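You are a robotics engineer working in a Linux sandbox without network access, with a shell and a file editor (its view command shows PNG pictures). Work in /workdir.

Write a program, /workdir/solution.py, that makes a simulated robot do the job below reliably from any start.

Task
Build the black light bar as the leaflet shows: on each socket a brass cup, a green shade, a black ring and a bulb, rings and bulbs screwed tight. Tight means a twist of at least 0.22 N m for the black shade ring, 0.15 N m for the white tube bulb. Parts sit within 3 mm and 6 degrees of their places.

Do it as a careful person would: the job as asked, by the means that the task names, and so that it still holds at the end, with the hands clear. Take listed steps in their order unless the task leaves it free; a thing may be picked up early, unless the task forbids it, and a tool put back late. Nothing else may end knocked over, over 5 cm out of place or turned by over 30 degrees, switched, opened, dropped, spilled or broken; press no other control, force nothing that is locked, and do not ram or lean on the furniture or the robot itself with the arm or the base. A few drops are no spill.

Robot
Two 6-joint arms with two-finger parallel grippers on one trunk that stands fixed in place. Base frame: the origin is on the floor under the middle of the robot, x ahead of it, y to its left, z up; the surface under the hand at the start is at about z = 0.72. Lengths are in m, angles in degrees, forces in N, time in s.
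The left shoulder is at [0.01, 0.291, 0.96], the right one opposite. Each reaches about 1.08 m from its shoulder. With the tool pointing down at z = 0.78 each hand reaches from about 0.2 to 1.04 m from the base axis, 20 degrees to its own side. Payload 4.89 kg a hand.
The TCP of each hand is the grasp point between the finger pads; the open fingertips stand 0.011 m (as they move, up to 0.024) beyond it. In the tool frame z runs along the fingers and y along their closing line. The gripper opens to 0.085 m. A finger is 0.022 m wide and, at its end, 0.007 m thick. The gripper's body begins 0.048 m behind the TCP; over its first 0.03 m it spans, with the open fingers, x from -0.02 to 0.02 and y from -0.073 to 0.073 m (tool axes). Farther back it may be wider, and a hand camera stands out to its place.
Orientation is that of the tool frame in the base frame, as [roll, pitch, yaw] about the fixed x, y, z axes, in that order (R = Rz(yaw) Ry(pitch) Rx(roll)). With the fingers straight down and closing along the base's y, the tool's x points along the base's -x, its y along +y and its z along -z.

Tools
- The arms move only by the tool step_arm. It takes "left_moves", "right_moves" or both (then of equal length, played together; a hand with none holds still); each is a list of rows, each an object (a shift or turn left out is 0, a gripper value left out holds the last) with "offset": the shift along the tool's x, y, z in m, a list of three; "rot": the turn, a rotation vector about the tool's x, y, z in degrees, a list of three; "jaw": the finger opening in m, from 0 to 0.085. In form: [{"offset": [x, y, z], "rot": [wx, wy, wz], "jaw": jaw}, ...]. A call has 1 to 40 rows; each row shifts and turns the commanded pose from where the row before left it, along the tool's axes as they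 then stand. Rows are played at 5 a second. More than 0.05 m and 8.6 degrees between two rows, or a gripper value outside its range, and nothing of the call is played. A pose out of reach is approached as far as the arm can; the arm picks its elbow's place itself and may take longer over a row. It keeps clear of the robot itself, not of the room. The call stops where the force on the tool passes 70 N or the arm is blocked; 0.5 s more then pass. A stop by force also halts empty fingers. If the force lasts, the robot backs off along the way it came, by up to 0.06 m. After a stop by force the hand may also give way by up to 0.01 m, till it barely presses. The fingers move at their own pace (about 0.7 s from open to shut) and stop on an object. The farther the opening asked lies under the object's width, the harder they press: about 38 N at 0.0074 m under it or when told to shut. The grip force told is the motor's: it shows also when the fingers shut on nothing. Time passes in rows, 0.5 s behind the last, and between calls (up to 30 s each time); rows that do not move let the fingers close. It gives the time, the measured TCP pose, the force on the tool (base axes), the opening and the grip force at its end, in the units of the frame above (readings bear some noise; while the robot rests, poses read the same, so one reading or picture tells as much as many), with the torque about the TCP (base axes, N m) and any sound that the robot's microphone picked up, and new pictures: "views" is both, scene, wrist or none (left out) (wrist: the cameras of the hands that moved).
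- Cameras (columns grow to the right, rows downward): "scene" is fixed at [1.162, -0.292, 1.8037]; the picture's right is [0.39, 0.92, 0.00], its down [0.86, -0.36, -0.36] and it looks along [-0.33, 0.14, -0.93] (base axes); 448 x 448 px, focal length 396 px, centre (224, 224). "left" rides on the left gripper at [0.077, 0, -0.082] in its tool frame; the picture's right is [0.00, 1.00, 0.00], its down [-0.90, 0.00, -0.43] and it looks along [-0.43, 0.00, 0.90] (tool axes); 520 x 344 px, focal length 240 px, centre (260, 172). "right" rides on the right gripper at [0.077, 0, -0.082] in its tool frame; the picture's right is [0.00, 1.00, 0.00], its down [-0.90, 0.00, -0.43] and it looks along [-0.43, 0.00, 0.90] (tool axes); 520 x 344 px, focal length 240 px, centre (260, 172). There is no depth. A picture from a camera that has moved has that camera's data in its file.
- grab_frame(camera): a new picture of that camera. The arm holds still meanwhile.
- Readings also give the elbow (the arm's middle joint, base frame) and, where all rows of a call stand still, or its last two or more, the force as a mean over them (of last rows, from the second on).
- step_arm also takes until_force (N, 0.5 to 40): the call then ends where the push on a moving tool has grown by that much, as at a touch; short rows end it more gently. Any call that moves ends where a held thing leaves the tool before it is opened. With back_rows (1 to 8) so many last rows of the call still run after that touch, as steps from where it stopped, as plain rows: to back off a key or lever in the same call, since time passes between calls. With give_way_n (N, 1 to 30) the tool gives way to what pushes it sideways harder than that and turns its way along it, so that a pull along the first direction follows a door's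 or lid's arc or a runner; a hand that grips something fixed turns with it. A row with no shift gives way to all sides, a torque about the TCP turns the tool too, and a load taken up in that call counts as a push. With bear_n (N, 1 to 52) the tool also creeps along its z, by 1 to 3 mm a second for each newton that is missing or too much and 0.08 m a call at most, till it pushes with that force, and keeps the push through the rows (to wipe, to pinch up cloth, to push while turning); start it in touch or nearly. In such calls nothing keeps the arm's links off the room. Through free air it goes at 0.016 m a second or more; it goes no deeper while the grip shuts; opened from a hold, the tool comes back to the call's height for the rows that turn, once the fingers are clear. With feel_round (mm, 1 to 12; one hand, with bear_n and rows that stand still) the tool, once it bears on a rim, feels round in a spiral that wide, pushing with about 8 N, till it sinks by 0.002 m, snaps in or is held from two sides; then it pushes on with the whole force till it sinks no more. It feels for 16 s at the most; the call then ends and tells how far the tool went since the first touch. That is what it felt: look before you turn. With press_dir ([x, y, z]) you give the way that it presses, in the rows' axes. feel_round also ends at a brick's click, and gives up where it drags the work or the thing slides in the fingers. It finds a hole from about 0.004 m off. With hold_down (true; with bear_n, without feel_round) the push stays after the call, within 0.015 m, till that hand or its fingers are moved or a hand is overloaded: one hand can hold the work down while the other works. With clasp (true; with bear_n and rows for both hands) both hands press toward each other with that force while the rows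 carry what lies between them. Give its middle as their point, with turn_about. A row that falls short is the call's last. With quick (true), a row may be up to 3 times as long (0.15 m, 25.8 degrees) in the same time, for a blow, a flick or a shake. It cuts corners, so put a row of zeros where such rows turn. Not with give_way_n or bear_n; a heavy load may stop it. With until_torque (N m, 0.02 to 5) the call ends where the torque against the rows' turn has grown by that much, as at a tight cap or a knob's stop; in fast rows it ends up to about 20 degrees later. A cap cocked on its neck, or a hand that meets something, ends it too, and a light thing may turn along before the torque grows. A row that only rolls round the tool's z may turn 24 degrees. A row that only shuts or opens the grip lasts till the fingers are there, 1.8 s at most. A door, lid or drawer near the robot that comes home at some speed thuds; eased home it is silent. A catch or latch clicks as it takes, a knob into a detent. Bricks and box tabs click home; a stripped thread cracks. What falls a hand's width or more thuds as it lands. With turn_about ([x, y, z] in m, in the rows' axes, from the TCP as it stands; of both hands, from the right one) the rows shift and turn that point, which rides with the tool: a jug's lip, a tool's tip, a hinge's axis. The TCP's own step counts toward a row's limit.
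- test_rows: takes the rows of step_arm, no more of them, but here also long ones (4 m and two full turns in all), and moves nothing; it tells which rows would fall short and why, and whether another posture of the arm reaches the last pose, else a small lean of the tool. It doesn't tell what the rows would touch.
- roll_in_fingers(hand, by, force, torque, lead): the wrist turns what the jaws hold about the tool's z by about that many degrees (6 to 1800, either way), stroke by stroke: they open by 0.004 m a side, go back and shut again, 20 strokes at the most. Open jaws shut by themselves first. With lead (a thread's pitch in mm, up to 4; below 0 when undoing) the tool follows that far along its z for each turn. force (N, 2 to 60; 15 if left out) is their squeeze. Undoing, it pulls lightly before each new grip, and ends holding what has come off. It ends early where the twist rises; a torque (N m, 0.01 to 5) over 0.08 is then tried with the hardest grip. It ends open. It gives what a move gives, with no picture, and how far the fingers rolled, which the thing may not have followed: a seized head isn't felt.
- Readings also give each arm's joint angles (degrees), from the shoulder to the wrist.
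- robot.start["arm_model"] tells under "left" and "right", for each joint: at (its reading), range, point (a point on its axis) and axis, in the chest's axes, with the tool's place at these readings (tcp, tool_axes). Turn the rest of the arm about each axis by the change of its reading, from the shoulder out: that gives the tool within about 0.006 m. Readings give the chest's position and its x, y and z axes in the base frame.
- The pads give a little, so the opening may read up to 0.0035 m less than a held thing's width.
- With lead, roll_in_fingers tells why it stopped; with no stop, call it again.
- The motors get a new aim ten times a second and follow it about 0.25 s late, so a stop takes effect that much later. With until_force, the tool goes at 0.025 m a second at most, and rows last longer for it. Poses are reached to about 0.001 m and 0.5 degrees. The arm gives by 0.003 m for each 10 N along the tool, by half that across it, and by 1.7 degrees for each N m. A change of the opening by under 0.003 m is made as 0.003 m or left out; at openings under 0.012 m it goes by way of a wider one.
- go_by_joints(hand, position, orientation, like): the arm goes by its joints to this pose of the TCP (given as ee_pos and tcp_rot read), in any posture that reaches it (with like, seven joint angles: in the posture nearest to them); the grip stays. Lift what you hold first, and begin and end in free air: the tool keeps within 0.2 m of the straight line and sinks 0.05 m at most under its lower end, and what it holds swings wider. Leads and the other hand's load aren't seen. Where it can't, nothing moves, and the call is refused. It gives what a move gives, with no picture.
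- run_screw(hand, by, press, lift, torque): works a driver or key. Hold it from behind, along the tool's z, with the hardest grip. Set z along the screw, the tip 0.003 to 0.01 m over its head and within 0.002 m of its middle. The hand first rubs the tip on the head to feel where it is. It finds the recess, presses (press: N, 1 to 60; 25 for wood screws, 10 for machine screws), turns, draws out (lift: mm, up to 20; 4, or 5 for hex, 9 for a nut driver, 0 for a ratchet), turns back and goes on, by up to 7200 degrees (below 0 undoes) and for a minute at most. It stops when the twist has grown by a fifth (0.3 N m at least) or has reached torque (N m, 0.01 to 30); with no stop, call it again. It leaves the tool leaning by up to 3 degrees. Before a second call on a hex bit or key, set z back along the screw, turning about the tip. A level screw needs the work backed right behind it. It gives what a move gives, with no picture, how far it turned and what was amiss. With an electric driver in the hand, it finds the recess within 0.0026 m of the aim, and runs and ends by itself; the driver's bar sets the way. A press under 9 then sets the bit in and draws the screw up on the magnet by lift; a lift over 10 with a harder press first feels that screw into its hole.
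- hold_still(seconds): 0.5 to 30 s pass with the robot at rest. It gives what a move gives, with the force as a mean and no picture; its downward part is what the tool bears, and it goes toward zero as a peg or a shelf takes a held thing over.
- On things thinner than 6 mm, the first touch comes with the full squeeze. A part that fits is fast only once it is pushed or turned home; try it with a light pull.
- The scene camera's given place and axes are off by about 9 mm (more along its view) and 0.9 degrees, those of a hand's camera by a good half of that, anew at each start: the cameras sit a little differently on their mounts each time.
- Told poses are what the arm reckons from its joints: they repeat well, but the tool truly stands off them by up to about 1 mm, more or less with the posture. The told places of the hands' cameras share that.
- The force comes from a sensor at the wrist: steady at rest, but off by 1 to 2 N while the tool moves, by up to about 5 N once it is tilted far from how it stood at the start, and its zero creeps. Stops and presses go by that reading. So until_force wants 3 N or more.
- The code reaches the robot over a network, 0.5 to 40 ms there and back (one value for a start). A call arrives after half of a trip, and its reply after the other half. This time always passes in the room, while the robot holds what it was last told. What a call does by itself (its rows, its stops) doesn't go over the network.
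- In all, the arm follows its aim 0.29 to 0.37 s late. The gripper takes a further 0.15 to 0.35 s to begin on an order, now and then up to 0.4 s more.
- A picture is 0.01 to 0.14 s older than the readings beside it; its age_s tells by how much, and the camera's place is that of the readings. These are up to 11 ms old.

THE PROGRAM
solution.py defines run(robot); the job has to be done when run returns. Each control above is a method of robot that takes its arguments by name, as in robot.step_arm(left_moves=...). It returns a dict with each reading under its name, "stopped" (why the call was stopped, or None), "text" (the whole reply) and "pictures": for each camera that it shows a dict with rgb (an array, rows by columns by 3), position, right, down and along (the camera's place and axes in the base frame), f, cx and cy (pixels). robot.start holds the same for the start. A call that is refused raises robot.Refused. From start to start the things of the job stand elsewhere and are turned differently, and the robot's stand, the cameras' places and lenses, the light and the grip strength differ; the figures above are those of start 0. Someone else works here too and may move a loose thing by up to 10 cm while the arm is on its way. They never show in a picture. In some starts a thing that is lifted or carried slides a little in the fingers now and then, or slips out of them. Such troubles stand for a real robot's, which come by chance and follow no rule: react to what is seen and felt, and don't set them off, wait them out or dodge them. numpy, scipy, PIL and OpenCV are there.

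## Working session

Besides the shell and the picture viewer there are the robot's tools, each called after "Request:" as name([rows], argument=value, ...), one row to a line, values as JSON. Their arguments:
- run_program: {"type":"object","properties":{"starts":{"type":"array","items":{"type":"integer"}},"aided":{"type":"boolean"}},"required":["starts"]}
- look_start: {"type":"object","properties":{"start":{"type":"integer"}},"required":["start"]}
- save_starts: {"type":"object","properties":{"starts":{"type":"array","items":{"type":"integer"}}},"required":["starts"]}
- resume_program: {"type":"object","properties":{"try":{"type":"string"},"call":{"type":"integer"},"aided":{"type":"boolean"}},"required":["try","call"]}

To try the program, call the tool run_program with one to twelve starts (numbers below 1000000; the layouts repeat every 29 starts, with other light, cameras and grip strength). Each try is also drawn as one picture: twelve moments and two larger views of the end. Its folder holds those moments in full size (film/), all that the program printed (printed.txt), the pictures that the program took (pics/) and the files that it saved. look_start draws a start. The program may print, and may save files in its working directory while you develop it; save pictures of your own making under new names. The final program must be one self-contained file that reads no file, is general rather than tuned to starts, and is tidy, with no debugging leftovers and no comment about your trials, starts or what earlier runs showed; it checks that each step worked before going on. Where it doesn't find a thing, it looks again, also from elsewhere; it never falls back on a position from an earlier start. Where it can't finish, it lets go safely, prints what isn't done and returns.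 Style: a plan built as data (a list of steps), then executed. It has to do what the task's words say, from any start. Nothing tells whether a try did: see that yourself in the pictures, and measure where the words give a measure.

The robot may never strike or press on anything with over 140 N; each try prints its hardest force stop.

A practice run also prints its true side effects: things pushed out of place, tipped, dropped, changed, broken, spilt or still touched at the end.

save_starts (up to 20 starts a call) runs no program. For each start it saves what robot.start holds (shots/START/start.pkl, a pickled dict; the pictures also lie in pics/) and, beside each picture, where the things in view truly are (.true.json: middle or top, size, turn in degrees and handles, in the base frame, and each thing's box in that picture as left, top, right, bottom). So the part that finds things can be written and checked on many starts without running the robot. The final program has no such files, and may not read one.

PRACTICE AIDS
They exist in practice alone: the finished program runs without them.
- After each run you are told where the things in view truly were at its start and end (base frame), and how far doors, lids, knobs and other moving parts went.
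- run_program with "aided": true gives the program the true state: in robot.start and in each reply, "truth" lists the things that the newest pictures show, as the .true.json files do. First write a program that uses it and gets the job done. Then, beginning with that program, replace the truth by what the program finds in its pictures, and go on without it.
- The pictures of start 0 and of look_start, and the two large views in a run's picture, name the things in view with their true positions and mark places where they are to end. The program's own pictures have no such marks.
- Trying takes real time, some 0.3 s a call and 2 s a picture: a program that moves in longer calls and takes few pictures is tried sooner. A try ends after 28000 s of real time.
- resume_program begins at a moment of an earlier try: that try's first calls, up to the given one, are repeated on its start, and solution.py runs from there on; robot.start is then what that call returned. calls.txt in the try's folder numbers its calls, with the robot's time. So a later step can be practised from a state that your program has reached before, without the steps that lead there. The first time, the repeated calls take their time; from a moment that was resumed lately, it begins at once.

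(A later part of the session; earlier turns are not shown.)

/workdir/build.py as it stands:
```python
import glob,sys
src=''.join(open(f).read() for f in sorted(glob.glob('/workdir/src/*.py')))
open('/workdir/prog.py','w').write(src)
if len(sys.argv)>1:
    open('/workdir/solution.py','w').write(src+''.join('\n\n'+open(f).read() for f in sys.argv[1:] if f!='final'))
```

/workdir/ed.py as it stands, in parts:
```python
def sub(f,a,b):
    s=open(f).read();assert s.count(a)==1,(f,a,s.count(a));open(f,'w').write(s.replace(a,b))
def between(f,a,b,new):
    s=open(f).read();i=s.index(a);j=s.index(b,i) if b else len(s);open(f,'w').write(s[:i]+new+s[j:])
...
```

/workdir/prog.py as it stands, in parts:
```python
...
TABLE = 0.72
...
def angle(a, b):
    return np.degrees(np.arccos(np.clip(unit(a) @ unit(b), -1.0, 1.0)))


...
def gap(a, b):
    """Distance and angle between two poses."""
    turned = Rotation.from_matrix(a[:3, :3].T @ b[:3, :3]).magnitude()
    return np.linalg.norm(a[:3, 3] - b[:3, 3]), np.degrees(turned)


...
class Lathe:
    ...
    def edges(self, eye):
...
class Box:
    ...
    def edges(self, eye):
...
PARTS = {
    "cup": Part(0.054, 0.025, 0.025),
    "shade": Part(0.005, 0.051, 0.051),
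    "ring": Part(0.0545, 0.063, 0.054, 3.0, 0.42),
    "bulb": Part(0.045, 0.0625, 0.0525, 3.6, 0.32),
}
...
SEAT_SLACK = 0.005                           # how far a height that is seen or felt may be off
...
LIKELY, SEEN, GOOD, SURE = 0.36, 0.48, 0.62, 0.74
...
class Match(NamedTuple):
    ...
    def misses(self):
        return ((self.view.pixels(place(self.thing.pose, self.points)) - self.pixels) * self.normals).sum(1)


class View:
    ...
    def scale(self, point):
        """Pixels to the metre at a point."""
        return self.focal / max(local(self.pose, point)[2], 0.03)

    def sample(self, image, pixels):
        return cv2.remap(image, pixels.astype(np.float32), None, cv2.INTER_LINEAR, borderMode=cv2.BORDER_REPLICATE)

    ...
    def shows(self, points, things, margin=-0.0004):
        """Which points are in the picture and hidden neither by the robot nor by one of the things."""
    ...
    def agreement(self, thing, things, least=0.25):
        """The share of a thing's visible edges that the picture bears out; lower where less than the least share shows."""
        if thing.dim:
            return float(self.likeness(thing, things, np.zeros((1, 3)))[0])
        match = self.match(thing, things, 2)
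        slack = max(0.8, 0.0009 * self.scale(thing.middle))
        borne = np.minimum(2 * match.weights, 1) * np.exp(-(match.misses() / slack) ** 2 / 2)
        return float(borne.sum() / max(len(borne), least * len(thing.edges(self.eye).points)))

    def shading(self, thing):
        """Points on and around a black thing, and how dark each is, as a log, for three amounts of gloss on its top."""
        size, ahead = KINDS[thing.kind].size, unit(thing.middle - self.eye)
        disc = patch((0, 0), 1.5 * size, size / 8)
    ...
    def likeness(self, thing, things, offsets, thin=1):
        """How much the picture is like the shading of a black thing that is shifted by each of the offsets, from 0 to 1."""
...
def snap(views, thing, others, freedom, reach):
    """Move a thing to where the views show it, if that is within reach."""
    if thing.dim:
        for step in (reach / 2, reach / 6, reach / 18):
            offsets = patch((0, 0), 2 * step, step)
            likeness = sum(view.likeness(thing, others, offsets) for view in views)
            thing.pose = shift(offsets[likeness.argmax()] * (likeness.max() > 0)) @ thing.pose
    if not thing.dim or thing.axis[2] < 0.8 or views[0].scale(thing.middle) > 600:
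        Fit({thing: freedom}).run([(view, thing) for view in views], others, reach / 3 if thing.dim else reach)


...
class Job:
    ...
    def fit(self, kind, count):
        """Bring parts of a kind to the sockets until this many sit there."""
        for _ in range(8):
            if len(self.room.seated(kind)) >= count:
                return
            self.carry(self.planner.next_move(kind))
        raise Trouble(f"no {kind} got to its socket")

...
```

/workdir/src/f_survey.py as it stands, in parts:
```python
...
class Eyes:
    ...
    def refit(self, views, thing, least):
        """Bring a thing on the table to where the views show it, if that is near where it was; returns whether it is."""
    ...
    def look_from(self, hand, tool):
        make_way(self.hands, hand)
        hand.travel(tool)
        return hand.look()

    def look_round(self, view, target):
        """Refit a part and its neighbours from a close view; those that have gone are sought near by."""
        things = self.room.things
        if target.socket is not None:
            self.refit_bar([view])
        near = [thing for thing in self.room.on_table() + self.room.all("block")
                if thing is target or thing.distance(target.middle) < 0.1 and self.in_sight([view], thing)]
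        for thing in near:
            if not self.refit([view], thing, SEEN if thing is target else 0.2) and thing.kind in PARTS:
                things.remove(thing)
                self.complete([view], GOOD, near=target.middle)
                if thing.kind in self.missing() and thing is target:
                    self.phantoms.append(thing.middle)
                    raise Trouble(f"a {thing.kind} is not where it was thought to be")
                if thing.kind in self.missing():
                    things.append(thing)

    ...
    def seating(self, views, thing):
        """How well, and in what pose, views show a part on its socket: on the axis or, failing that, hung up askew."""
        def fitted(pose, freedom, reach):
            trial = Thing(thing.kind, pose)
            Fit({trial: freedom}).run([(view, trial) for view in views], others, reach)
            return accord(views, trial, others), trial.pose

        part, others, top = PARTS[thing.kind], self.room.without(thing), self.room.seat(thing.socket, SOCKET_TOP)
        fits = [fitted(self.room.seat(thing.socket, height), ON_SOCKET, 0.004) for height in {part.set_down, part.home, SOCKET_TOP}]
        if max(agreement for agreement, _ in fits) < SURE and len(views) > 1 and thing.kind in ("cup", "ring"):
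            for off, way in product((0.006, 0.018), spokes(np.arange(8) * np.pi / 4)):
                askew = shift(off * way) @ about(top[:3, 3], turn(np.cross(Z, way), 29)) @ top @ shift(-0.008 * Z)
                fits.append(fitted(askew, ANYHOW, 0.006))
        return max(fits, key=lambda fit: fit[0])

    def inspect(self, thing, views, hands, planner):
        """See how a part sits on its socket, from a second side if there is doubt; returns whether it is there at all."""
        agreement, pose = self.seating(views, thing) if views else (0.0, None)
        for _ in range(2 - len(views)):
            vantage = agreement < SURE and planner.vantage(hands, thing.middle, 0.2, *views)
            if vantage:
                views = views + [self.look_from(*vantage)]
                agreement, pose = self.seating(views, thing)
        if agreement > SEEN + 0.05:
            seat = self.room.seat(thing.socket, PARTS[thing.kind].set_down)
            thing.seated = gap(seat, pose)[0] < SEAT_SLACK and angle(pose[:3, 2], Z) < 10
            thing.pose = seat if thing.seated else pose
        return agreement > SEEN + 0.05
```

View /workdir/v/a.png

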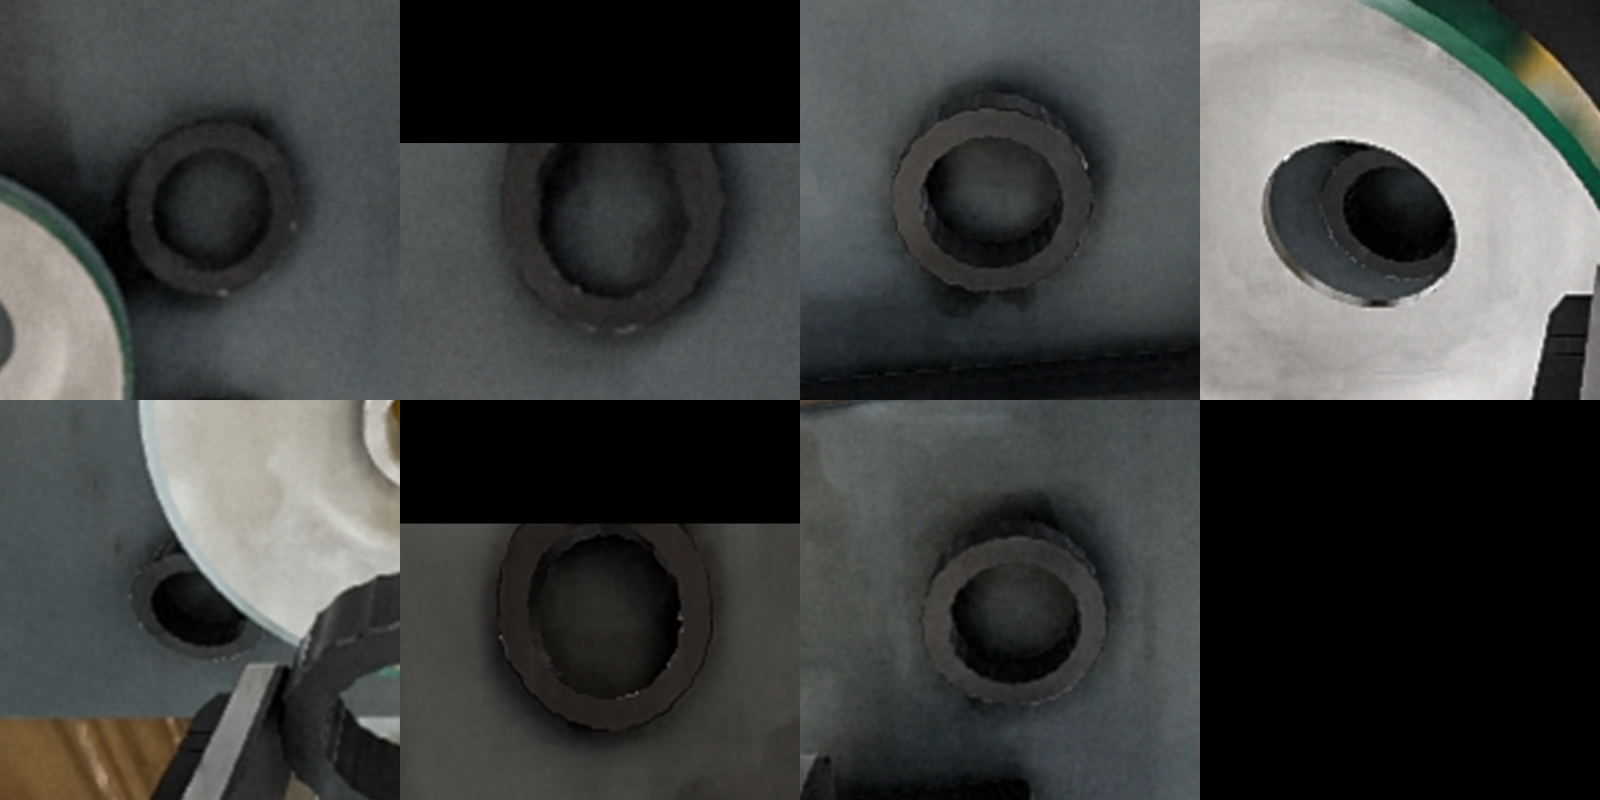

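```bash
cd /workdir && cat ed.py && python3 - <<'E'
from ed import *
sub(D,'''        """The share of a thing's visible edges that the picture bears out; lower where less than the least share shows."""
        if thing.dim:
            return float(self.likeness(thing, things, np.zeros((1, 3)))[0])
        match = self.match(thing, things, 2)
        slack = max(0.8, 0.0009 * self.scale(thing.middle))
        borne = np.minimum(2 * match.weights, 1) * np.exp(-(match.misses() / slack) ** 2 / 2)
        return float(borne.sum() / max(len(borne), least * len(thing.edges(self.eye).points)))
''','''        """The share of a thing's visible edges that the picture bears out; lower where less than the least share shows.

        A dim thing is judged by its shading as well or, from afar, by that alone."""
        shares = [self.likeness(thing, things, np.zeros((1, 3)))[0]] if thing.dim else []
        if not thing.dim or self.close_to(thing):
            match = self.match(thing, things, 2)
            slack = max(0.8, 0.0009 * self.scale(thing.middle))
            borne = np.minimum(2 * match.weights, 1) * np.exp(-(match.misses() / slack) ** 2 / 2)
            shares.append(borne.sum() / max(len(borne), least * len(thing.edges(self.eye).points)))
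        return float(np.mean(shares))
''')
sub(D,'''    def sample(self, image, pixels):''','''    def close_to(self, thing):
        return self.scale(thing.middle) > 600

    def sample(self, image, pixels):''')
sub(D,'views[0].scale(thing.middle) > 600:','views[0].close_to(thing):')
sub(F,'''            if not self.refit([view], thing, SEEN if thing is target else 0.2) and thing.kind in PARTS:''',
'''            least = 0.2 if thing is not target else LIKELY if thing.dim else SEEN
            if not self.refit([view], thing, least) and thing.kind in PARTS:''')
sub(F,'''        return max(fits, key=lambda fit: fit[0])
''','''        possible = [fit for fit in fits if fit[1][2, 3] > TABLE + part.home - SEAT_SLACK]
        return max(possible, key=lambda fit: fit[0], default=(0.0, thing.pose))
''')
between(F,'''    def inspect(self, thing, views, hands, planner):''','''        return agreement > SEEN + 0.05''','''    def inspect(self, thing, views, hands, planner):
        """See how a part sits on its socket, from a second side unless all is plainly well; returns whether it is there."""
        def sits():
            return gap(seat, pose)[0] < SEAT_SLACK and angle(pose[:3, 2], Z) < 10

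        seat = self.room.seat(thing.socket, PARTS[thing.kind].set_down)
        agreement, pose = self.seating(views, thing) if views else (0.0, seat)
        for _ in range(2 - len(views)):
            vantage = not (agreement > SURE and sits()) and planner.vantage(hands, thing.middle, 0.2, *views)
            if vantage:
                views = views + [self.look_from(*vantage)]
                agreement, pose = self.seating(views, thing)
        if agreement > SEEN + 0.05:
            thing.seated, thing.pose = sits(), seat if sits() else pose
''')
E
tail -22 src/f_survey.py; cat tp/tplan2.txt | cut -c1-300
```

```text
def sub(f,a,b):
    s=open(f).read();assert s.count(a)==1,(f,a,s.count(a));open(f,'w').write(s.replace(a,b))
def between(f,a,b,new):
    s=open(f).read();i=s.index(a);j=s.index(b,i) if b else len(s);open(f,'w').write(s[:i]+new+s[j:])
A,B,C,D,H,F,G=['src/'+n+'.py' for n in ('a_shapes','b_arm','c_plan','d_vision','e_hand','f_survey','g_job')]
        if max(agreement for agreement, _ in fits) < SURE and len(views) > 1 and thing.kind in ("cup", "ring"):
            for off, way in product((0.006, 0.018), spokes(np.arange(8) * np.pi / 4)):
                askew = shift(off * way) @ about(top[:3, 3], turn(np.cross(Z, way), 29)) @ top @ shift(-0.008 * Z)
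                fits.append(fitted(askew, ANYHOW, 0.006))
        possible = [fit for fit in fits if fit[1][2, 3] > TABLE + part.home - SEAT_SLACK]
        return max(possible, key=lambda fit: fit[0], default=(0.0, thing.pose))

    def inspect(self, thing, views, hands, planner):
        """See how a part sits on its socket, from a second side unless all is plainly well; returns whether it is there."""
        def sits():
            return gap(seat, pose)[0] < SEAT_SLACK and angle(pose[:3, 2], Z) < 10

        seat = self.room.seat(thing.socket, PARTS[thing.kind].set_down)
        agreement, pose = self.seating(views, thing) if views else (0.0, seat)
        for _ in range(2 - len(views)):
            vantage = not (agreement > SURE and sits()) and planner.vantage(hands, thing.middle, 0.2, *views)
            if vantage:
                views = views + [self.look_from(*vantage)]
                agreement, pose = self.seating(views, thing)
        if agreement > SEEN + 0.05:
            thing.seated, thing.pose = sits(), seat if sits() else pose
        return agreement > SEEN + 0.05
0 19s cR0.2/0>0 cR0.8/14>1 cR2.1/28>2 EARLY bR7.1/30* sR0.0/0>0 sR0.0/0>1 sL0.0/0>2 rR0.6/0>0[r0] rR0.9/7>1[r0] rR1.5/14>2[l3]
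    (0, 1, 2) 18s bR0.3/57>1[r0] bL2.8/30>2[l5] bL4.4/33* bR0.4/29>0[r0]
    (0, 2, 1) 17s bR0.3/57>1>0>2[l5] bL2.8/30>1[r0] bL4.4/33* bR0.4/29>0[r0]
    (1, 0, 2) 6s bR0.3/57>1>0[r0] bL0.5/30>1>2[l5] bL1.8/31>1[r0]
    (1, 2, 0) 8s bR0.3/57>1>0>2[l5] bL2.8/30>1! bR0.0/36>0[r0] bL1.8/31>1[r0]
    (2, 0, 1) 6s bR0.3/57>1>0[r0] bL0.5/30>1[r0] bL1.3/31>2[l5]
    (2, 1, 0) 8s bR0.3/57>1[r0] bL2.8/30>2! bR0.0/36>0[r0] bL1.3/31>2[l5]
7 23s cR0.2/0>0 cR0.9/14>1 cR4.1/35>2 EARLY bR9.1/32* sR0.0/0>0 sR0.0/0>1 sL0.0/0>2 rR0.7/0>0[r0] rR2.1/21>1[r0] rR2.1/21>2[l3]
    (0, 1, 2) 5s bR0.0/36>1[r0] bL2.0/36>2>0[r0] bL2.6/30>2[l5]
    (0, 2, 1) 5s bR0.0/36>1>0>2[l5] bL2.1/36>1>0[r0] bL2.6/30>1[r0]
    (1, 0, 2) 4s bR0.0/36>1>0[r0] bL0.4/29>1[r0] bL2.6/30>2[l5]
    (1, 2, 0) 15s bR0.0/36>1>0>2[l5] bL2.1/36>1[r0] bL3.8/31* bR0.4/29>0[r0]
    (2, 0, 1) 4s bR0.0/36>1>0[r0] bL0.4/29>1>2[l5] bL2.6/30>1[r0]
    (2, 1, 0) 15s bR0.0/36>1[r0] bL2.0/36>2[l5] bL3.8/31* bR0.4/29>0[r0]
10 24s cR0.2/0>0 cR1.5/21>2 cR2.1/28>1 EARLY rR10.6/35* EARLY bL6.9/31* sR0.0/0>0 sR0.0/0>1 sL0.0/0>2 rR0.8/7>1[r0] rR0.9/7>0[r0] rR1.5/14>2[l3]
    (0, 1, 2) 14s bL1.0/36>1[r0] bL1.4/29>2[l5] bL3.6/9* bR0.4/36>0[r0]
    (0, 2, 1) 14s bL1.0/36>1>2[l5] bL1.4/29>1[r0] bL3.6/9* bR0.4/36>0[r0]
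    (1, 0, 2) 14s bL1.0/36>1>2>0[r0] bL0.4/29>1>2[l5] bL3.3/9* bL0.3/36>1[r0]
    (1, 2, 0) 13s bL1.0/36>1>2[l5] bL1.4/29>1>0[r0] bL3.3/9* bL0.3/36>1[r0]
    (2, 0, 1) 12s bL1.0/36>1>2>0[r0] bL0.4/29>1[r0] bL3.3/9* bL0.3/36>2[l5]
    (2, 1, 0) 14s bL1.0/36>1[r0] bL1.4/29>2>0[r0] bL3.3/9* bL0.3/36>2[l5]
22 30s cR0.5/7>0 cR0.7/14>1 cR1.4/21>2 EARLY bR6.2/20* sR0.0/0>0 sR0.0/0>1 sR0.0/0>2 rR0.6/0>0[r0] rR0.8/0>1[r0] rR6.4/35>2[r1]
    (0, 1, 2) 16s bL1.9/29>2[r3] bL2.8/29>1[r0] bL3.5/3* bR0.3/36>0[r0]
```

```bash
cd /workdir && python3 build.py hooks/dev.py && python3 -c "import solution"
```

```text
(no output)
```

Request:
run_program(starts=[290,297,298,300,312,291,315,318,305,306,308,310], aided=true)

```text
start 290: the program ran to its end; ended at 1563 s after 336 calls; force stops 0; side effects: none; picture: runs/039_start290/film.png
truly, at the start (base frame, m): brass socket cup middle [0.673, -0.494, 0.733], turned 115.0 degrees; green enamel shade middle [0.749, -0.262, 0.742], turned 91.0 degrees; brass socket cup middle [0.813, -0.388, 0.733], turned 60.0 degrees; green enamel shade middle [0.767, -0.106, 0.742], turned 93.0 degrees; brass socket cup middle [0.952, -0.549, 0.733], turned -45.0 degrees; green enamel shade middle [0.752, 0.042, 0.742], turned 89.0 degrees; black shade ring middle [0.806, -0.475, 0.728], turned -180.0 degrees; white tube bulb middle [0.763, 0.265, 0.742], turned 69.0 degrees; black shade ring middle [0.725, -0.391, 0.728], turned -107.0 degrees; white tube bulb middle [1.011, -0.039, 0.742], turned -67.0 degrees; black shade ring middle [0.978, -0.413, 0.728], turned -145.0 degrees; white tube bulb middle [0.976, 0.317, 0.742], turned -59.0 degrees; leaflet middle [0.546, -0.062, 0.853], turned 82.0 degrees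; bulb block middle [0.83, 0.19, 0.732], turned 90.0 degrees; black light bar middle [0.9, -0.11, 0.757], turned 90.0 degrees
truly, at the end (base frame, m): green enamel shade middle [0.899, -0.11, 0.793], turned 71.0 degrees; brass socket cup middle [0.899, -0.259, 0.758], turned 67.0 degrees; green enamel shade middle [0.901, 0.039, 0.793], turned 155.0 degrees; green enamel shade middle [0.898, -0.259, 0.793], turned 63.0 degrees; black shade ring middle [0.901, 0.04, 0.782], turned -87.0 degrees; white tube bulb middle [0.899, -0.26, 0.824], turned -172.0 degrees; black shade ring middle [0.899, -0.26, 0.782], turned -104.0 degrees; white tube bulb middle [0.9, -0.11, 0.824], turned 160.0 degrees; black shade ring middle [0.9, -0.11, 0.782], turned -141.0 degrees; white tube bulb middle [0.901, 0.04, 0.823], turned 109.0 degrees
The light bar is built.

start 297: the program ran to its end; ended at 1665 s after 372 calls; force stops 0; side effects: none; picture: runs/039_start297/film.png
truly, at the start (base frame, m): brass socket cup middle [0.566, -0.514, 0.733], turned -9.0 degrees; green enamel shade middle [0.698, -0.387, 0.742], turned 90.0 degrees; brass socket cup middle [0.839, -0.377, 0.733], turned -82.0 degrees; green enamel shade middle [0.751, -0.165, 0.742], turned 79.0 degrees; brass socket cup middle [1.025, -0.54, 0.733], turned -156.0 degrees; green enamel shade middle [0.73, 0.03, 0.742], turned -9.0 degrees; black shade ring middle [0.929, -0.519, 0.728], turned 76.0 degrees; white tube bulb middle [1.003, -0.029, 0.742], turned 150.0 degrees; black shade ring middle [0.68, -0.533, 0.728], turned 67.0 degrees; white tube bulb middle [0.83, 0.19, 0.775], turned 90.0 degrees; black shade ring middle [0.926, -0.42, 0.728], turned 13.0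 degrees; white tube bulb middle [0.902, 0.318, 0.742], turned 177.0 degrees; leaflet middle [0.518, -0.094, 0.853], turned 91.0 degrees; bulb block middle [0.83, 0.19, 0.732], turned 90.0 degrees
truly, at the end (base frame, m): green enamel shade middle [0.897, -0.26, 0.793], turned 107.0 degrees; brass socket cup middle [0.897, -0.26, 0.758], turned -77.0 degrees; green enamel shade middle [0.896, -0.109, 0.793], turned 57.0 degrees; green enamel shade middle [0.897, 0.04, 0.793], turned 51.0 degrees; black shade ring middle [0.897, -0.11, 0.782], turned 167.0 degrees; white tube bulb middle [0.897, -0.26, 0.824], turned 110.0 degrees; black shade ring middle [0.898, 0.04, 0.782], turned 141.0 degrees; white tube bulb middle [0.897, -0.11, 0.824], turned 73.0 degrees; black shade ring middle [0.897, -0.26, 0.782], turned 45.0 degrees; white tube bulb middle [0.898, 0.04, 0.823], turned 139.0 degrees
Trouble with 'put on the first cup': the fingers found 40 mm where the cup should be.
The light bar is built.

start 298: the program ran to its end; ended at 1644 s after 357 calls; force stops 0; side effects: none; picture: runs/039_start298/film.png
truly, at the start (base frame, m): brass socket cup middle [0.764, -0.413, 0.733], turned 25.0 degrees; green enamel shade middle [0.766, -0.268, 0.742], turned 88.0 degrees; brass socket cup middle [0.969, -0.416, 0.733], turned 172.0 degrees; green enamel shade middle [0.764, -0.114, 0.742], turned 89.0 degrees; brass socket cup middle [1.007, -0.171, 0.733], turned 69.0 degrees; green enamel shade middle [0.77, 0.03, 0.742], turned 89.0 degrees; black shade ring middle [0.857, -0.507, 0.728], turned 16.0 degrees; white tube bulb middle [0.612, 0.215, 0.742], turned -161.0 degrees; black shade ring middle [0.599, -0.378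, 0.728], turned -84.0 degrees; white tube bulb middle [0.933, 0.296, 0.742], turned 51.0 degrees; black shade ring middle [1.003, -0.289, 0.728], turned 19.0 degrees; white tube bulb middle [0.783, 0.285, 0.742], turned -94.0 degrees; leaflet middle [0.557, -0.094, 0.853], turned 95.0 degrees
truly, at the end (base frame, m): brass socket cup middle [0.894, -0.26, 0.758], turned 30.0 degrees; green enamel shade middle [0.896, -0.11, 0.793], turned 88.0 degrees; green enamel shade middle [0.894, -0.261, 0.793], turned 81.0 degrees; green enamel shade middle [0.898, 0.039, 0.793], turned 127.0 degrees; black shade ring middle [0.899, 0.039, 0.782], turned 106.0 degrees; white tube bulb middle [0.894, -0.26, 0.824], turned 107.0 degrees; black shade ring middle [0.897, -0.111, 0.782], turned -150.0 degrees; white tube bulb middle [0.897, -0.111, 0.824], turned 133.0 degrees; black shade ring middle [0.894, -0.26, 0.782], turned -6.0 degrees; white tube bulb middle [0.899, 0.039, 0.824], turned 115.0 degrees
The light bar is built.

start 300: the program ran to its end; ended at 1185 s after 334 calls; force stops 0; side effects: none; picture: runs/039_start300/film.png
truly, at the start (base frame, m): brass socket cup middle [0.727, -0.386, 0.733], turned 133.0 degrees; green enamel shade middle [0.739, -0.268, 0.742], turned 90.0 degrees; brass socket cup middle [0.972, -0.542, 0.733], turned 87.0 degrees; green enamel shade middle [0.713, -0.122, 0.742], turned 88.0 degrees; brass socket cup middle [0.815, -0.526, 0.733], turned -26.0 degrees; green enamel shade middle [0.76, 0.049, 0.742], turned 103.0 degrees; black shade ring middle [0.562, -0.49, 0.728], turned 23.0 degrees; white tube bulb middle [0.932, 0.274, 0.742], turned 98.0 degrees; black shade ring middle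 [0.951, -0.394, 0.728], turned 101.0 degrees; white tube bulb middle [1.007, 0.033, 0.742], turned -171.0 degrees; black shade ring middle [1.005, -0.11, 0.728], turned -62.0 degrees; white tube bulb middle [0.704, 0.245, 0.742], turned -103.0 degrees; leaflet middle [0.519, -0.107, 0.853], turned 90.0 degrees; bulb block middle [0.83, 0.19, 0.732], turned 90.0 degrees; walnut cup peg middle [0.716, 0.46, 0.759], turned 90.0 degrees; walnut cup peg middle [0.764, 0.46, 0.759], turned 90.0 degrees
truly, at the end (base frame, m): brass socket cup middle [0.897, -0.26, 0.758], turned 178.0 degrees; green enamel shade middle [0.898, -0.111, 0.793], turned 77.0 degrees; brass socket cup middle [0.899, 0.04, 0.758], turned 170.0 degrees; green enamel shade middle [0.899, 0.04, 0.793], turned 132.0 degrees; green enamel shade middle [0.896, -0.26, 0.793], turned 79.0 degrees; black shade ring middle [0.899, -0.11, 0.782], turned 83.0 degrees; white tube bulb middle [0.932, 0.274, 0.742], turned 98.0 degrees; black shade ring middle [0.898, -0.26, 0.782], turned 50.0 degrees; white tube bulb middle [0.628, 0.167, 0.742], turned -168.0 degrees; black shade ring middle [1.005, -0.11, 0.728], turned -62.0 degrees; white tube bulb middle [0.704, 0.245, 0.742], turned -103.0 degrees
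Trouble with 'put on the third ring': no ring can be reached.
Trouble with 'put on the third ring': no ring can be reached.
Trouble with 'put on the third ring': no ring can be reached.
Trouble with 'put on the third ring': no ring can be reached.
Trouble with 'put on the third ring': no ring can be reached.
Trouble with 'put on the third ring': no ring can be reached.
Trouble with 'put on the third ring': no ring can be reached.
Not done: put on the third ring; screw the third ring tight; put on the first bulb; screw the first bulb tight; put on the second bulb; screw the second bulb tight; put on the third bulb; screw the third bulb tight; move the hands clear.

start 312: the program ran to its end; ended at 1507 s after 332 calls; force stops 0; side effects: none; picture: runs/039_start312/film.png
truly, at the start (base frame, m): brass socket cup middle [0.633, -0.495, 0.733], turned -80.0 degrees; green enamel shade middle [0.745, -0.363, 0.742], turned 103.0 degrees; brass socket cup middle [1.007, -0.387, 0.733], turned -93.0 degrees; green enamel shade middle [0.708, -0.202, 0.742], turned 91.0 degrees; brass socket cup middle [0.979, -0.494, 0.733], turned -27.0 degrees; green enamel shade middle [0.707, -0.023, 0.742], turned -90.0 degrees; black shade ring middle [0.751, -0.537, 0.728], turned 0.0 degrees; white tube bulb middle [0.877, 0.216, 0.742], turned 120.0 degrees; black shade ring middle [0.864, -0.486, 0.728], turned -4.0 degrees; white tube bulb middle [0.687, 0.188, 0.742], turned -113.0 degrees; black shade ring middle [1.005, -0.656, 0.728], turned -117.0 degrees; white tube bulb middle [0.999, -0.197, 0.742], turned 28.0 degrees; leaflet middle [0.524, -0.215, 0.853], turned 92.0 degrees; bulb block middle [0.83, 0.09, 0.732], turned 90.0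 degrees
truly, at the end (base frame, m): brass socket cup middle [0.898, -0.361, 0.758], turned -79.0 degrees; green enamel shade middle [0.898, -0.361, 0.793], turned 100.0 degrees; green enamel shade middle [0.895, -0.212, 0.793], turned 100.0 degrees; brass socket cup middle [0.895, -0.212, 0.758], turned -8.0 degrees; green enamel shade middle [0.892, -0.062, 0.793], turned -124.0 degrees; black shade ring middle [0.895, -0.211, 0.782], turned 9.0 degrees; white tube bulb middle [0.898, -0.361, 0.824], turned 154.0 degrees; black shade ring middle [0.898, -0.361, 0.782], turned -95.0 degrees; white tube bulb middle [0.895, -0.211, 0.824], turned 114.0 degrees; black shade ring middle [0.892, -0.061, 0.782], turned -77.0 degrees; white tube bulb middle [0.892, -0.061, 0.824], turned -153.0 degrees; leaflet middle [0.524, -0.215, 0.853], turned 92.0 degrees
The light bar is built.

start 291: the program ran to its end; ended at 1453 s after 331 calls; force stops 0; side effects: none; picture: runs/039_start291/film.png
truly, at the start (base frame, m): brass socket cup middle [0.708, -0.495, 0.733], turned 101.0 degrees; green enamel shade middle [0.689, -0.364, 0.742], turned 92.0 degrees; brass socket cup middle [0.662, -0.586, 0.733], turned -97.0 degrees; green enamel shade middle [0.691, -0.198, 0.742], turned 89.0 degrees; brass socket cup middle [0.954, -0.267, 0.733], turned -38.0 degrees; green enamel shade middle [0.687, -0.047, 0.742], turned 82.0 degrees; black shade ring middle [0.925, -0.527, 0.728], turned -121.0 degrees; white tube bulb middle [0.965, -0.082, 0.742], turned -49.0 degrees; black shade ring middle [0.796, -0.597, 0.728], turned -57.0 degrees; white tube bulb middle [0.764, 0.078, 0.775], turned 94.0 degrees; black shade ring middle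 [0.95, -0.402, 0.728], turned 175.0 degrees; white tube bulb middle [0.688, 0.188, 0.742], turned 128.0 degrees; bulb block middle [0.764, 0.078, 0.732], turned 94.0 degrees; leaflet middle [0.496, -0.154, 0.853], turned 92.0 degrees; walnut cup peg middle [0.666, 0.36, 0.759], turned 90.0 degrees; walnut cup peg middle [0.714, 0.36, 0.759], turned 90.0 degrees
truly, at the end (base frame, m): brass socket cup middle [0.848, -0.06, 0.758], turned 139.0 degrees; green enamel shade middle [0.846, -0.21, 0.793], turned 101.0 degrees; brass socket cup middle [0.847, -0.358, 0.758], turned -27.0 degrees; green enamel shade middle [0.846, -0.36, 0.793], turned 67.0 degrees; brass socket cup middle [0.848, -0.209, 0.758], turned -43.0 degrees; green enamel shade middle [0.847, -0.06, 0.793], turned 80.0 degrees; black shade ring middle [0.848, -0.059, 0.782], turned -40.0 degrees; white tube bulb middle [0.847, -0.359, 0.824], turned -172.0 degrees; black shade ring middle [0.848, -0.209, 0.782], turned 7.0 degrees; white tube bulb middle [0.848, -0.209, 0.824], turned 55.0 degrees; black shade ring middle [0.847, -0.359, 0.782], turned 28.0 degrees; white tube bulb middle [0.848, -0.059, 0.824], turned 111.0 degrees; leaflet middle [0.491, 0.73, 0.853], turned 90.0 degrees; leaflet middle [0.496, -0.154, 0.853], turned 92.0 degrees; walnut cup peg middle [0.666, 0.47, 0.759], turned 90.0 degrees; walnut cup peg middle [0.666, 0.415, 0.759], turned 90.0 degrees
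The light bar is built.

start 315: the program ran to its end; ended at 1576 s after 344 calls; force stops 0; side effects: none; picture: runs/039_start315/film.png
truly, at the start (base frame, m): brass socket cup middle [0.644, -0.479, 0.733], turned 55.0 degrees; green enamel shade middle [0.68, -0.318, 0.742], turned 84.0 degrees; brass socket cup middle [0.727, -0.436, 0.733], turned -177.0 degrees; green enamel shade middle [0.692, -0.159, 0.742], turned 77.0 degrees; brass socket cup middle [0.955, -0.31, 0.733], turned -154.0 degrees; green enamel shade middle [0.692, 0.016, 0.742], turned 179.0 degrees; black shade ring middle [0.841, -0.563, 0.728], turned 81.0 degrees; white tube bulb middle [0.946, 0.189, 0.742], turned -2.0 degrees; black shade ring middle [0.95, -0.408, 0.728], turned 6.0 degrees; white tube bulb middle [0.96, -0.009, 0.742], turned -105.0 degrees; black shade ring middle [0.838, -0.427, 0.728], turned -150.0 degrees; white tube bulb middle [0.819, 0.268, 0.742], turned 97.0 degrees; bulb block middle [0.78, 0.14, 0.732], turned 90.0 degrees; leaflet middle [0.482, -0.205, 0.853], turned 88.0 degrees; walnut cup peg middle [0.666, 0.41, 0.759], turned 90.0 degrees; walnut cup peg middle [0.714, 0.41, 0.759], turned 90.0 degrees
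truly, at the end (base frame, m): green enamel shade middle [0.846, -0.309, 0.793], turned 94.0 degrees; brass socket cup middle [0.848, -0.31, 0.758], turned -165.0 degrees; green enamel shade middle [0.847, -0.009, 0.793], turned 97.0 degrees; brass socket cup middle [0.846, -0.009, 0.758], turned -178.0 degrees; green enamel shade middle [0.846, -0.158, 0.793], turned 158.0 degrees; black shade ring middle [0.847, -0.009, 0.782], turned 176.0 degrees; white tube bulb middle [0.847, -0.309, 0.824], turned -178.0 degrees; black shade ring middle [0.847, -0.159, 0.782], turned -76.0 degrees; white tube bulb middle [0.847, -0.159, 0.824], turned 117.0 degrees; black shade ring middle [0.847, -0.309, 0.782], turned 140.0 degrees; white tube bulb middle [0.847, -0.009, 0.824], turned 140.0 degrees; leaflet middle [0.482, -0.205, 0.853], turned 88.0 degrees; walnut cup peg middle [0.666, 0.465, 0.759], turned 90.0 degrees; walnut cup peg middle [0.666, 0.41, 0.759], turned 90.0 degrees; leaflet middle [0.491, 0.78, 0.853], turned 90.0 degrees
The light bar is built.

start 318: the program ran to its end; ended at 1539 s after 332 calls; force stops 0; side effects: none; picture: runs/039_start318/film.png
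truly, at the start (base frame, m): brass socket cup middle [0.809, -0.622, 0.733], turned 171.0 degrees; green enamel shade middle [0.707, -0.365, 0.742], turned 90.0 degrees; brass socket cup middle [0.639, -0.482, 0.733], turned -77.0 degrees; green enamel shade middle [0.719, -0.208, 0.742], turned 90.0 degrees; brass socket cup middle [0.975, -0.428, 0.733], turned 94.0 degrees; green enamel shade middle [0.707, -0.055, 0.742], turned 90.0 degrees; black shade ring middle [0.55, -0.565, 0.728], turned -29.0 degrees; white tube bulb middle [0.951, -0.17, 0.742], turned 151.0 degrees; black shade ring middle [0.726, -0.597, 0.728], turned -173.0 degrees; white tube bulb middle [0.756, 0.205, 0.742], turned 76.0 degrees; black shade ring middle [0.853, -0.508, 0.728], turned 167.0 degrees; white tube bulb middle [0.603, 0.098, 0.742], turned -25.0 degrees; leaflet middle [0.529, -0.19, 0.853], turned 90.0 degrees; bulb block middle [0.78, 0.09, 0.732], turned 90.0 degrees
truly, at the end (base frame, m): brass socket cup middle [0.848, -0.21, 0.758], turned -101.0 degrees; green enamel shade middle [0.848, -0.21, 0.793], turned 102.0 degrees; brass socket cup middle [0.847, -0.359, 0.758], turned -63.0 degrees; green enamel shade middle [0.848, -0.359, 0.793], turned 75.0 degrees; green enamel shade middle [0.848, -0.061, 0.793], turned 93.0 degrees; black shade ring middle [0.849, -0.06, 0.782], turned 9.0 degrees; white tube bulb middle [0.848, -0.36, 0.824], turned 165.0 degrees; black shade ring middle [0.848, -0.36, 0.782], turned -130.0 degrees; white tube bulb middle [0.848, -0.21, 0.823], turned 114.0 degrees; black shade ring middle [0.848, -0.21, 0.782], turned -156.0 degrees; white tube bulb middle [0.849, -0.06, 0.824], turned -176.0 degrees; leaflet middle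 [0.529, -0.19, 0.853], turned 90.0 degrees
The light bar is built.

start 305: the program ran to its end; ended at 1699 s after 379 calls; force stops 0; side effects: none; picture: runs/039_start305/film.png
truly, at the start (base frame, m): brass socket cup middle [0.712, -0.383, 0.733], turned 21.0 degrees; green enamel shade middle [0.681, -0.26, 0.742], turned 98.0 degrees; brass socket cup middle [0.817, -0.427, 0.733], turned 173.0 degrees; green enamel shade middle [0.713, -0.105, 0.742], turned 86.0 degrees; brass socket cup middle [0.952, -0.295, 0.733], turned 175.0 degrees; green enamel shade middle [0.719, 0.058, 0.742], turned 92.0 degrees; black shade ring middle [0.764, -0.519, 0.728], turned 43.0 degrees; white tube bulb middle [0.972, 0.221, 0.742], turned -6.0 degrees; black shade ring middle [0.952, -0.422, 0.728], turned 47.0 degrees; white tube bulb middle [0.768, 0.31, 0.742], turned 116.0 degrees; black shade ring middle [0.891, -0.539, 0.728], turned 102.0 degrees; white tube bulb middle [0.573, 0.172, 0.742], turned 31.0 degrees; leaflet middle [0.493, -0.119, 0.853], turned 91.0 degrees; bulb block middle [0.78, 0.19, 0.732], turned 90.0 degrees; walnut cup peg middle [0.666, 0.46, 0.759], turned 90.0 degrees; black light bar middle [0.85, -0.11, 0.757], turned 90.0 degrees
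truly, at the end (base frame, m): brass socket cup middle [0.843, -0.262, 0.758], turned 40.0 degrees; green enamel shade middle [0.845, -0.111, 0.793], turned 99.0 degrees; green enamel shade middle [0.846, 0.04, 0.793], turned 89.0 degrees; brass socket cup middle [0.846, 0.038, 0.758], turned -145.0 degrees; green enamel shade middle [0.843, -0.261, 0.793], turned 65.0 degrees; black shade ring middle [0.845, -0.111, 0.782], turned 128.0 degrees; white tube bulb middle [0.843, -0.261, 0.824], turned 98.0 degrees; black shade ring middle [0.843, -0.261, 0.782], turned 54.0 degrees; white tube bulb middle [0.845, -0.111, 0.824], turned 109.0 degrees; black shade ring middle [0.847, 0.039, 0.782], turned -157.0 degrees; white tube bulb middle [0.847, 0.039, 0.824], turned 151.0 degrees; walnut cup peg middle [0.666, 0.46, 0.759], turned 90.0 degrees; leaflet middle [0.493, -0.119, 0.853], turned 91.0 degrees
Trouble with 'put on the second cup': the fingers found 40 mm where the cup should be.
Trouble with 'put on the third shade': the shade slipped out of the right hand.
The light bar is built.

start 306: the program ran to its end; ended at 1555 s after 336 calls; force stops 0; side effects: none; picture: runs/039_start306/film.png
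truly, at the start (base frame, m): brass socket cup middle [0.772, -0.418, 0.733], turned 93.0 degrees; green enamel shade middle [0.64, -0.263, 0.742], turned 90.0 degrees; brass socket cup middle [0.555, -0.497, 0.733], turned -41.0 degrees; green enamel shade middle [0.661, -0.117, 0.742], turned 93.0 degrees; brass socket cup middle [0.87, -0.544, 0.733], turned -9.0 degrees; green enamel shade middle [0.631, 0.074, 0.742], turned 93.0 degrees; black shade ring middle [0.861, -0.382, 0.728], turned -33.0 degrees; white tube bulb middle [0.544, 0.231, 0.742], turned -57.0 degrees; black shade ring middle [0.763, -0.528, 0.728], turned 125.0 degrees; white tube bulb middle [0.91, -0.063, 0.742], turned 89.0 degrees; black shade ring middle [0.578, -0.393, 0.728], turned 178.0 degrees; white tube bulb middle [0.716, 0.305, 0.742], turned 95.0 degrees; bulb block middle [0.73, 0.19, 0.732], turned 90.0 degrees; leaflet middle [0.432, -0.127, 0.853], turned 85.0 degrees; black light bar middle [0.8, -0.11, 0.757], turned 90.0 degrees; walnut cup peg middle [0.664, 0.46, 0.759], turned 90.0 degrees
truly, at the end (base frame, m): brass socket cup middle [0.796, -0.261, 0.758], turned 97.0 degrees; green enamel shade middle [0.797, -0.11, 0.793], turned 102.0 degrees; brass socket cup middle [0.798, 0.039, 0.758], turned 60.0 degrees; green enamel shade middle [0.796, -0.26, 0.793], turned 85.0 degrees; green enamel shade middle [0.798, 0.039, 0.793], turned 89.0 degrees; black shade ring middle [0.797, -0.11, 0.782], turned -105.0 degrees; white tube bulb middle [0.796, -0.26, 0.824], turned 110.0 degrees; black shade ring middle [0.798, 0.04, 0.782], turned -149.0 degrees; white tube bulb middle [0.797, -0.11, 0.823], turned 130.0 degrees; black shade ring middle [0.796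, -0.26, 0.782], turned 178.0 degrees; white tube bulb middle [0.798, 0.04, 0.824], turned 127.0 degrees; walnut cup peg middle [0.616, 0.46, 0.759], turned 90.0 degrees; leaflet middle [0.432, -0.127, 0.853], turned 85.0 degrees; peg block middle [0.64, 0.515, 0.728], turned 90.0 degrees
The light bar is built.

start 308: the program ran to its end; ended at 1545 s after 337 calls; force stops 0; side effects: none; picture: runs/039_start308/film.png
truly, at the start (base frame, m): brass socket cup middle [0.714, -0.428, 0.733], turned 98.0 degrees; green enamel shade middle [0.716, -0.312, 0.742], turned 92.0 degrees; brass socket cup middle [0.911, -0.594, 0.733], turned -157.0 degrees; green enamel shade middle [0.695, -0.165, 0.742], turned 89.0 degrees; brass socket cup middle [0.794, -0.438, 0.733], turned -97.0 degrees; green enamel shade middle [0.706, -0.014, 0.742], turned 176.0 degrees; black shade ring middle [0.538, -0.51, 0.728], turned 7.0 degrees; white tube bulb middle [0.543, 0.132, 0.742], turned -12.0 degrees; black shade ring middle [0.809, -0.537, 0.728], turned -105.0 degrees; white tube bulb middle [0.596, 0.136, 0.742], turned 175.0 degrees; black shade ring middle [0.971, -0.354, 0.728], turned 60.0 degrees; white tube bulb middle [0.828, 0.289, 0.742], turned 105.0 degrees; leaflet middle [0.488, -0.242, 0.853], turned 97.0 degrees; bulb block middle [0.78, 0.14, 0.732], turned 90.0 degrees; black light bar middle [0.85, -0.16, 0.757], turned 90.0 degrees
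truly, at the end (base frame, m): brass socket cup middle [0.848, -0.161, 0.758], turned 154.0 degrees; green enamel shade middle [0.847, -0.011, 0.793], turned 126.0 degrees; brass socket cup middle [0.847, -0.011, 0.758], turned -60.0 degrees; green enamel shade middle [0.849, -0.161, 0.793], turned 91.0 degrees; brass socket cup middle [0.848, -0.311, 0.758], turned -88.0 degrees; green enamel shade middle [0.847, -0.31, 0.793], turned 148.0 degrees; black shade ring middle [0.848, -0.31, 0.782], turned -58.0 degrees; white tube bulb middle [0.848, -0.31, 0.824], turned 116.0 degrees; black shade ring middle [0.848, -0.01, 0.782], turned -23.0 degrees; white tube bulb middle [0.848, -0.16, 0.824], turned 129.0 degrees; black shade ring middle [0.848, -0.16, 0.782], turned -165.0 degrees; white tube bulb middle [0.848, -0.01, 0.824], turned 131.0 degrees; leaflet middle [0.488, -0.242, 0.853], turned 97.0 degrees; walnut cup peg middle [0.666, 0.465, 0.759], turned 90.0 degrees; walnut cup peg middle [0.666, 0.41, 0.759], turned 90.0 degrees; leaflet middle [0.491, 0.78, 0.853], turned 90.0 degrees
The light bar is built.

start 310: the program ran to its end; ended at 1623 s after 346 calls; force stops 0; side effects: none; picture: runs/039_start310/film.png
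truly, at the start (base frame, m): brass socket cup middle [0.708, -0.373, 0.733], turned -63.0 degrees; green enamel shade middle [0.765, -0.252, 0.742], turned 90.0 degrees; brass socket cup middle [0.85, -0.396, 0.733], turned -5.0 degrees; green enamel shade middle [0.757, -0.11, 0.742], turned 90.0 degrees; brass socket cup middle [1.008, -0.381, 0.733], turned 92.0 degrees; green enamel shade middle [0.738, 0.057, 0.742], turned 75.0 degrees; black shade ring middle [0.672, -0.487, 0.728], turned -156.0 degrees; white tube bulb middle [1.001, 0.175, 0.742], turned -130.0 degrees; black shade ring middle [0.819, -0.477, 0.728], turned -110.0 degrees; white tube bulb middle [0.793, 0.281, 0.742], turned -82.0 degrees; black shade ring middle [0.977, -0.504, 0.728], turned -4.0 degrees; white tube bulb middle [0.945, 0.271, 0.742], turned -63.0 degrees; leaflet middle [0.54, -0.163, 0.853], turned 93.0 degrees; bulb block middle [0.83, 0.19, 0.732], turned 90.0 degrees; black light bar middle [0.9, -0.11, 0.757], turned 90.0 degrees
truly, at the end (base frame, m): brass socket cup middle [0.893, -0.26, 0.758], turned -98.0 degrees; green enamel shade middle [0.896, -0.11, 0.793], turned 68.0 degrees; green enamel shade middle [0.898, 0.04, 0.793], turned 154.0 degrees; green enamel shade middle [0.894, -0.259, 0.793], turned 49.0 degrees; black shade ring middle [0.894, -0.26, 0.782], turned 60.0 degrees; white tube bulb middle [0.894, -0.26, 0.824], turned 136.0 degrees; black shade ring middle [0.896, -0.11, 0.782], turned -26.0 degrees; white tube bulb middle [0.896, -0.11, 0.824], turned 105.0 degrees; black shade ring middle [0.897, 0.04, 0.782], turned 49.0 degrees; white tube bulb middle [0.897, 0.04, 0.824], turned 128.0 degrees; leaflet middle [0.54, -0.163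, 0.853], turned 93.0 degrees
Trouble with 'put on the second cup': the fingers found 40 mm where the cup should be.
The light bar is built.
```

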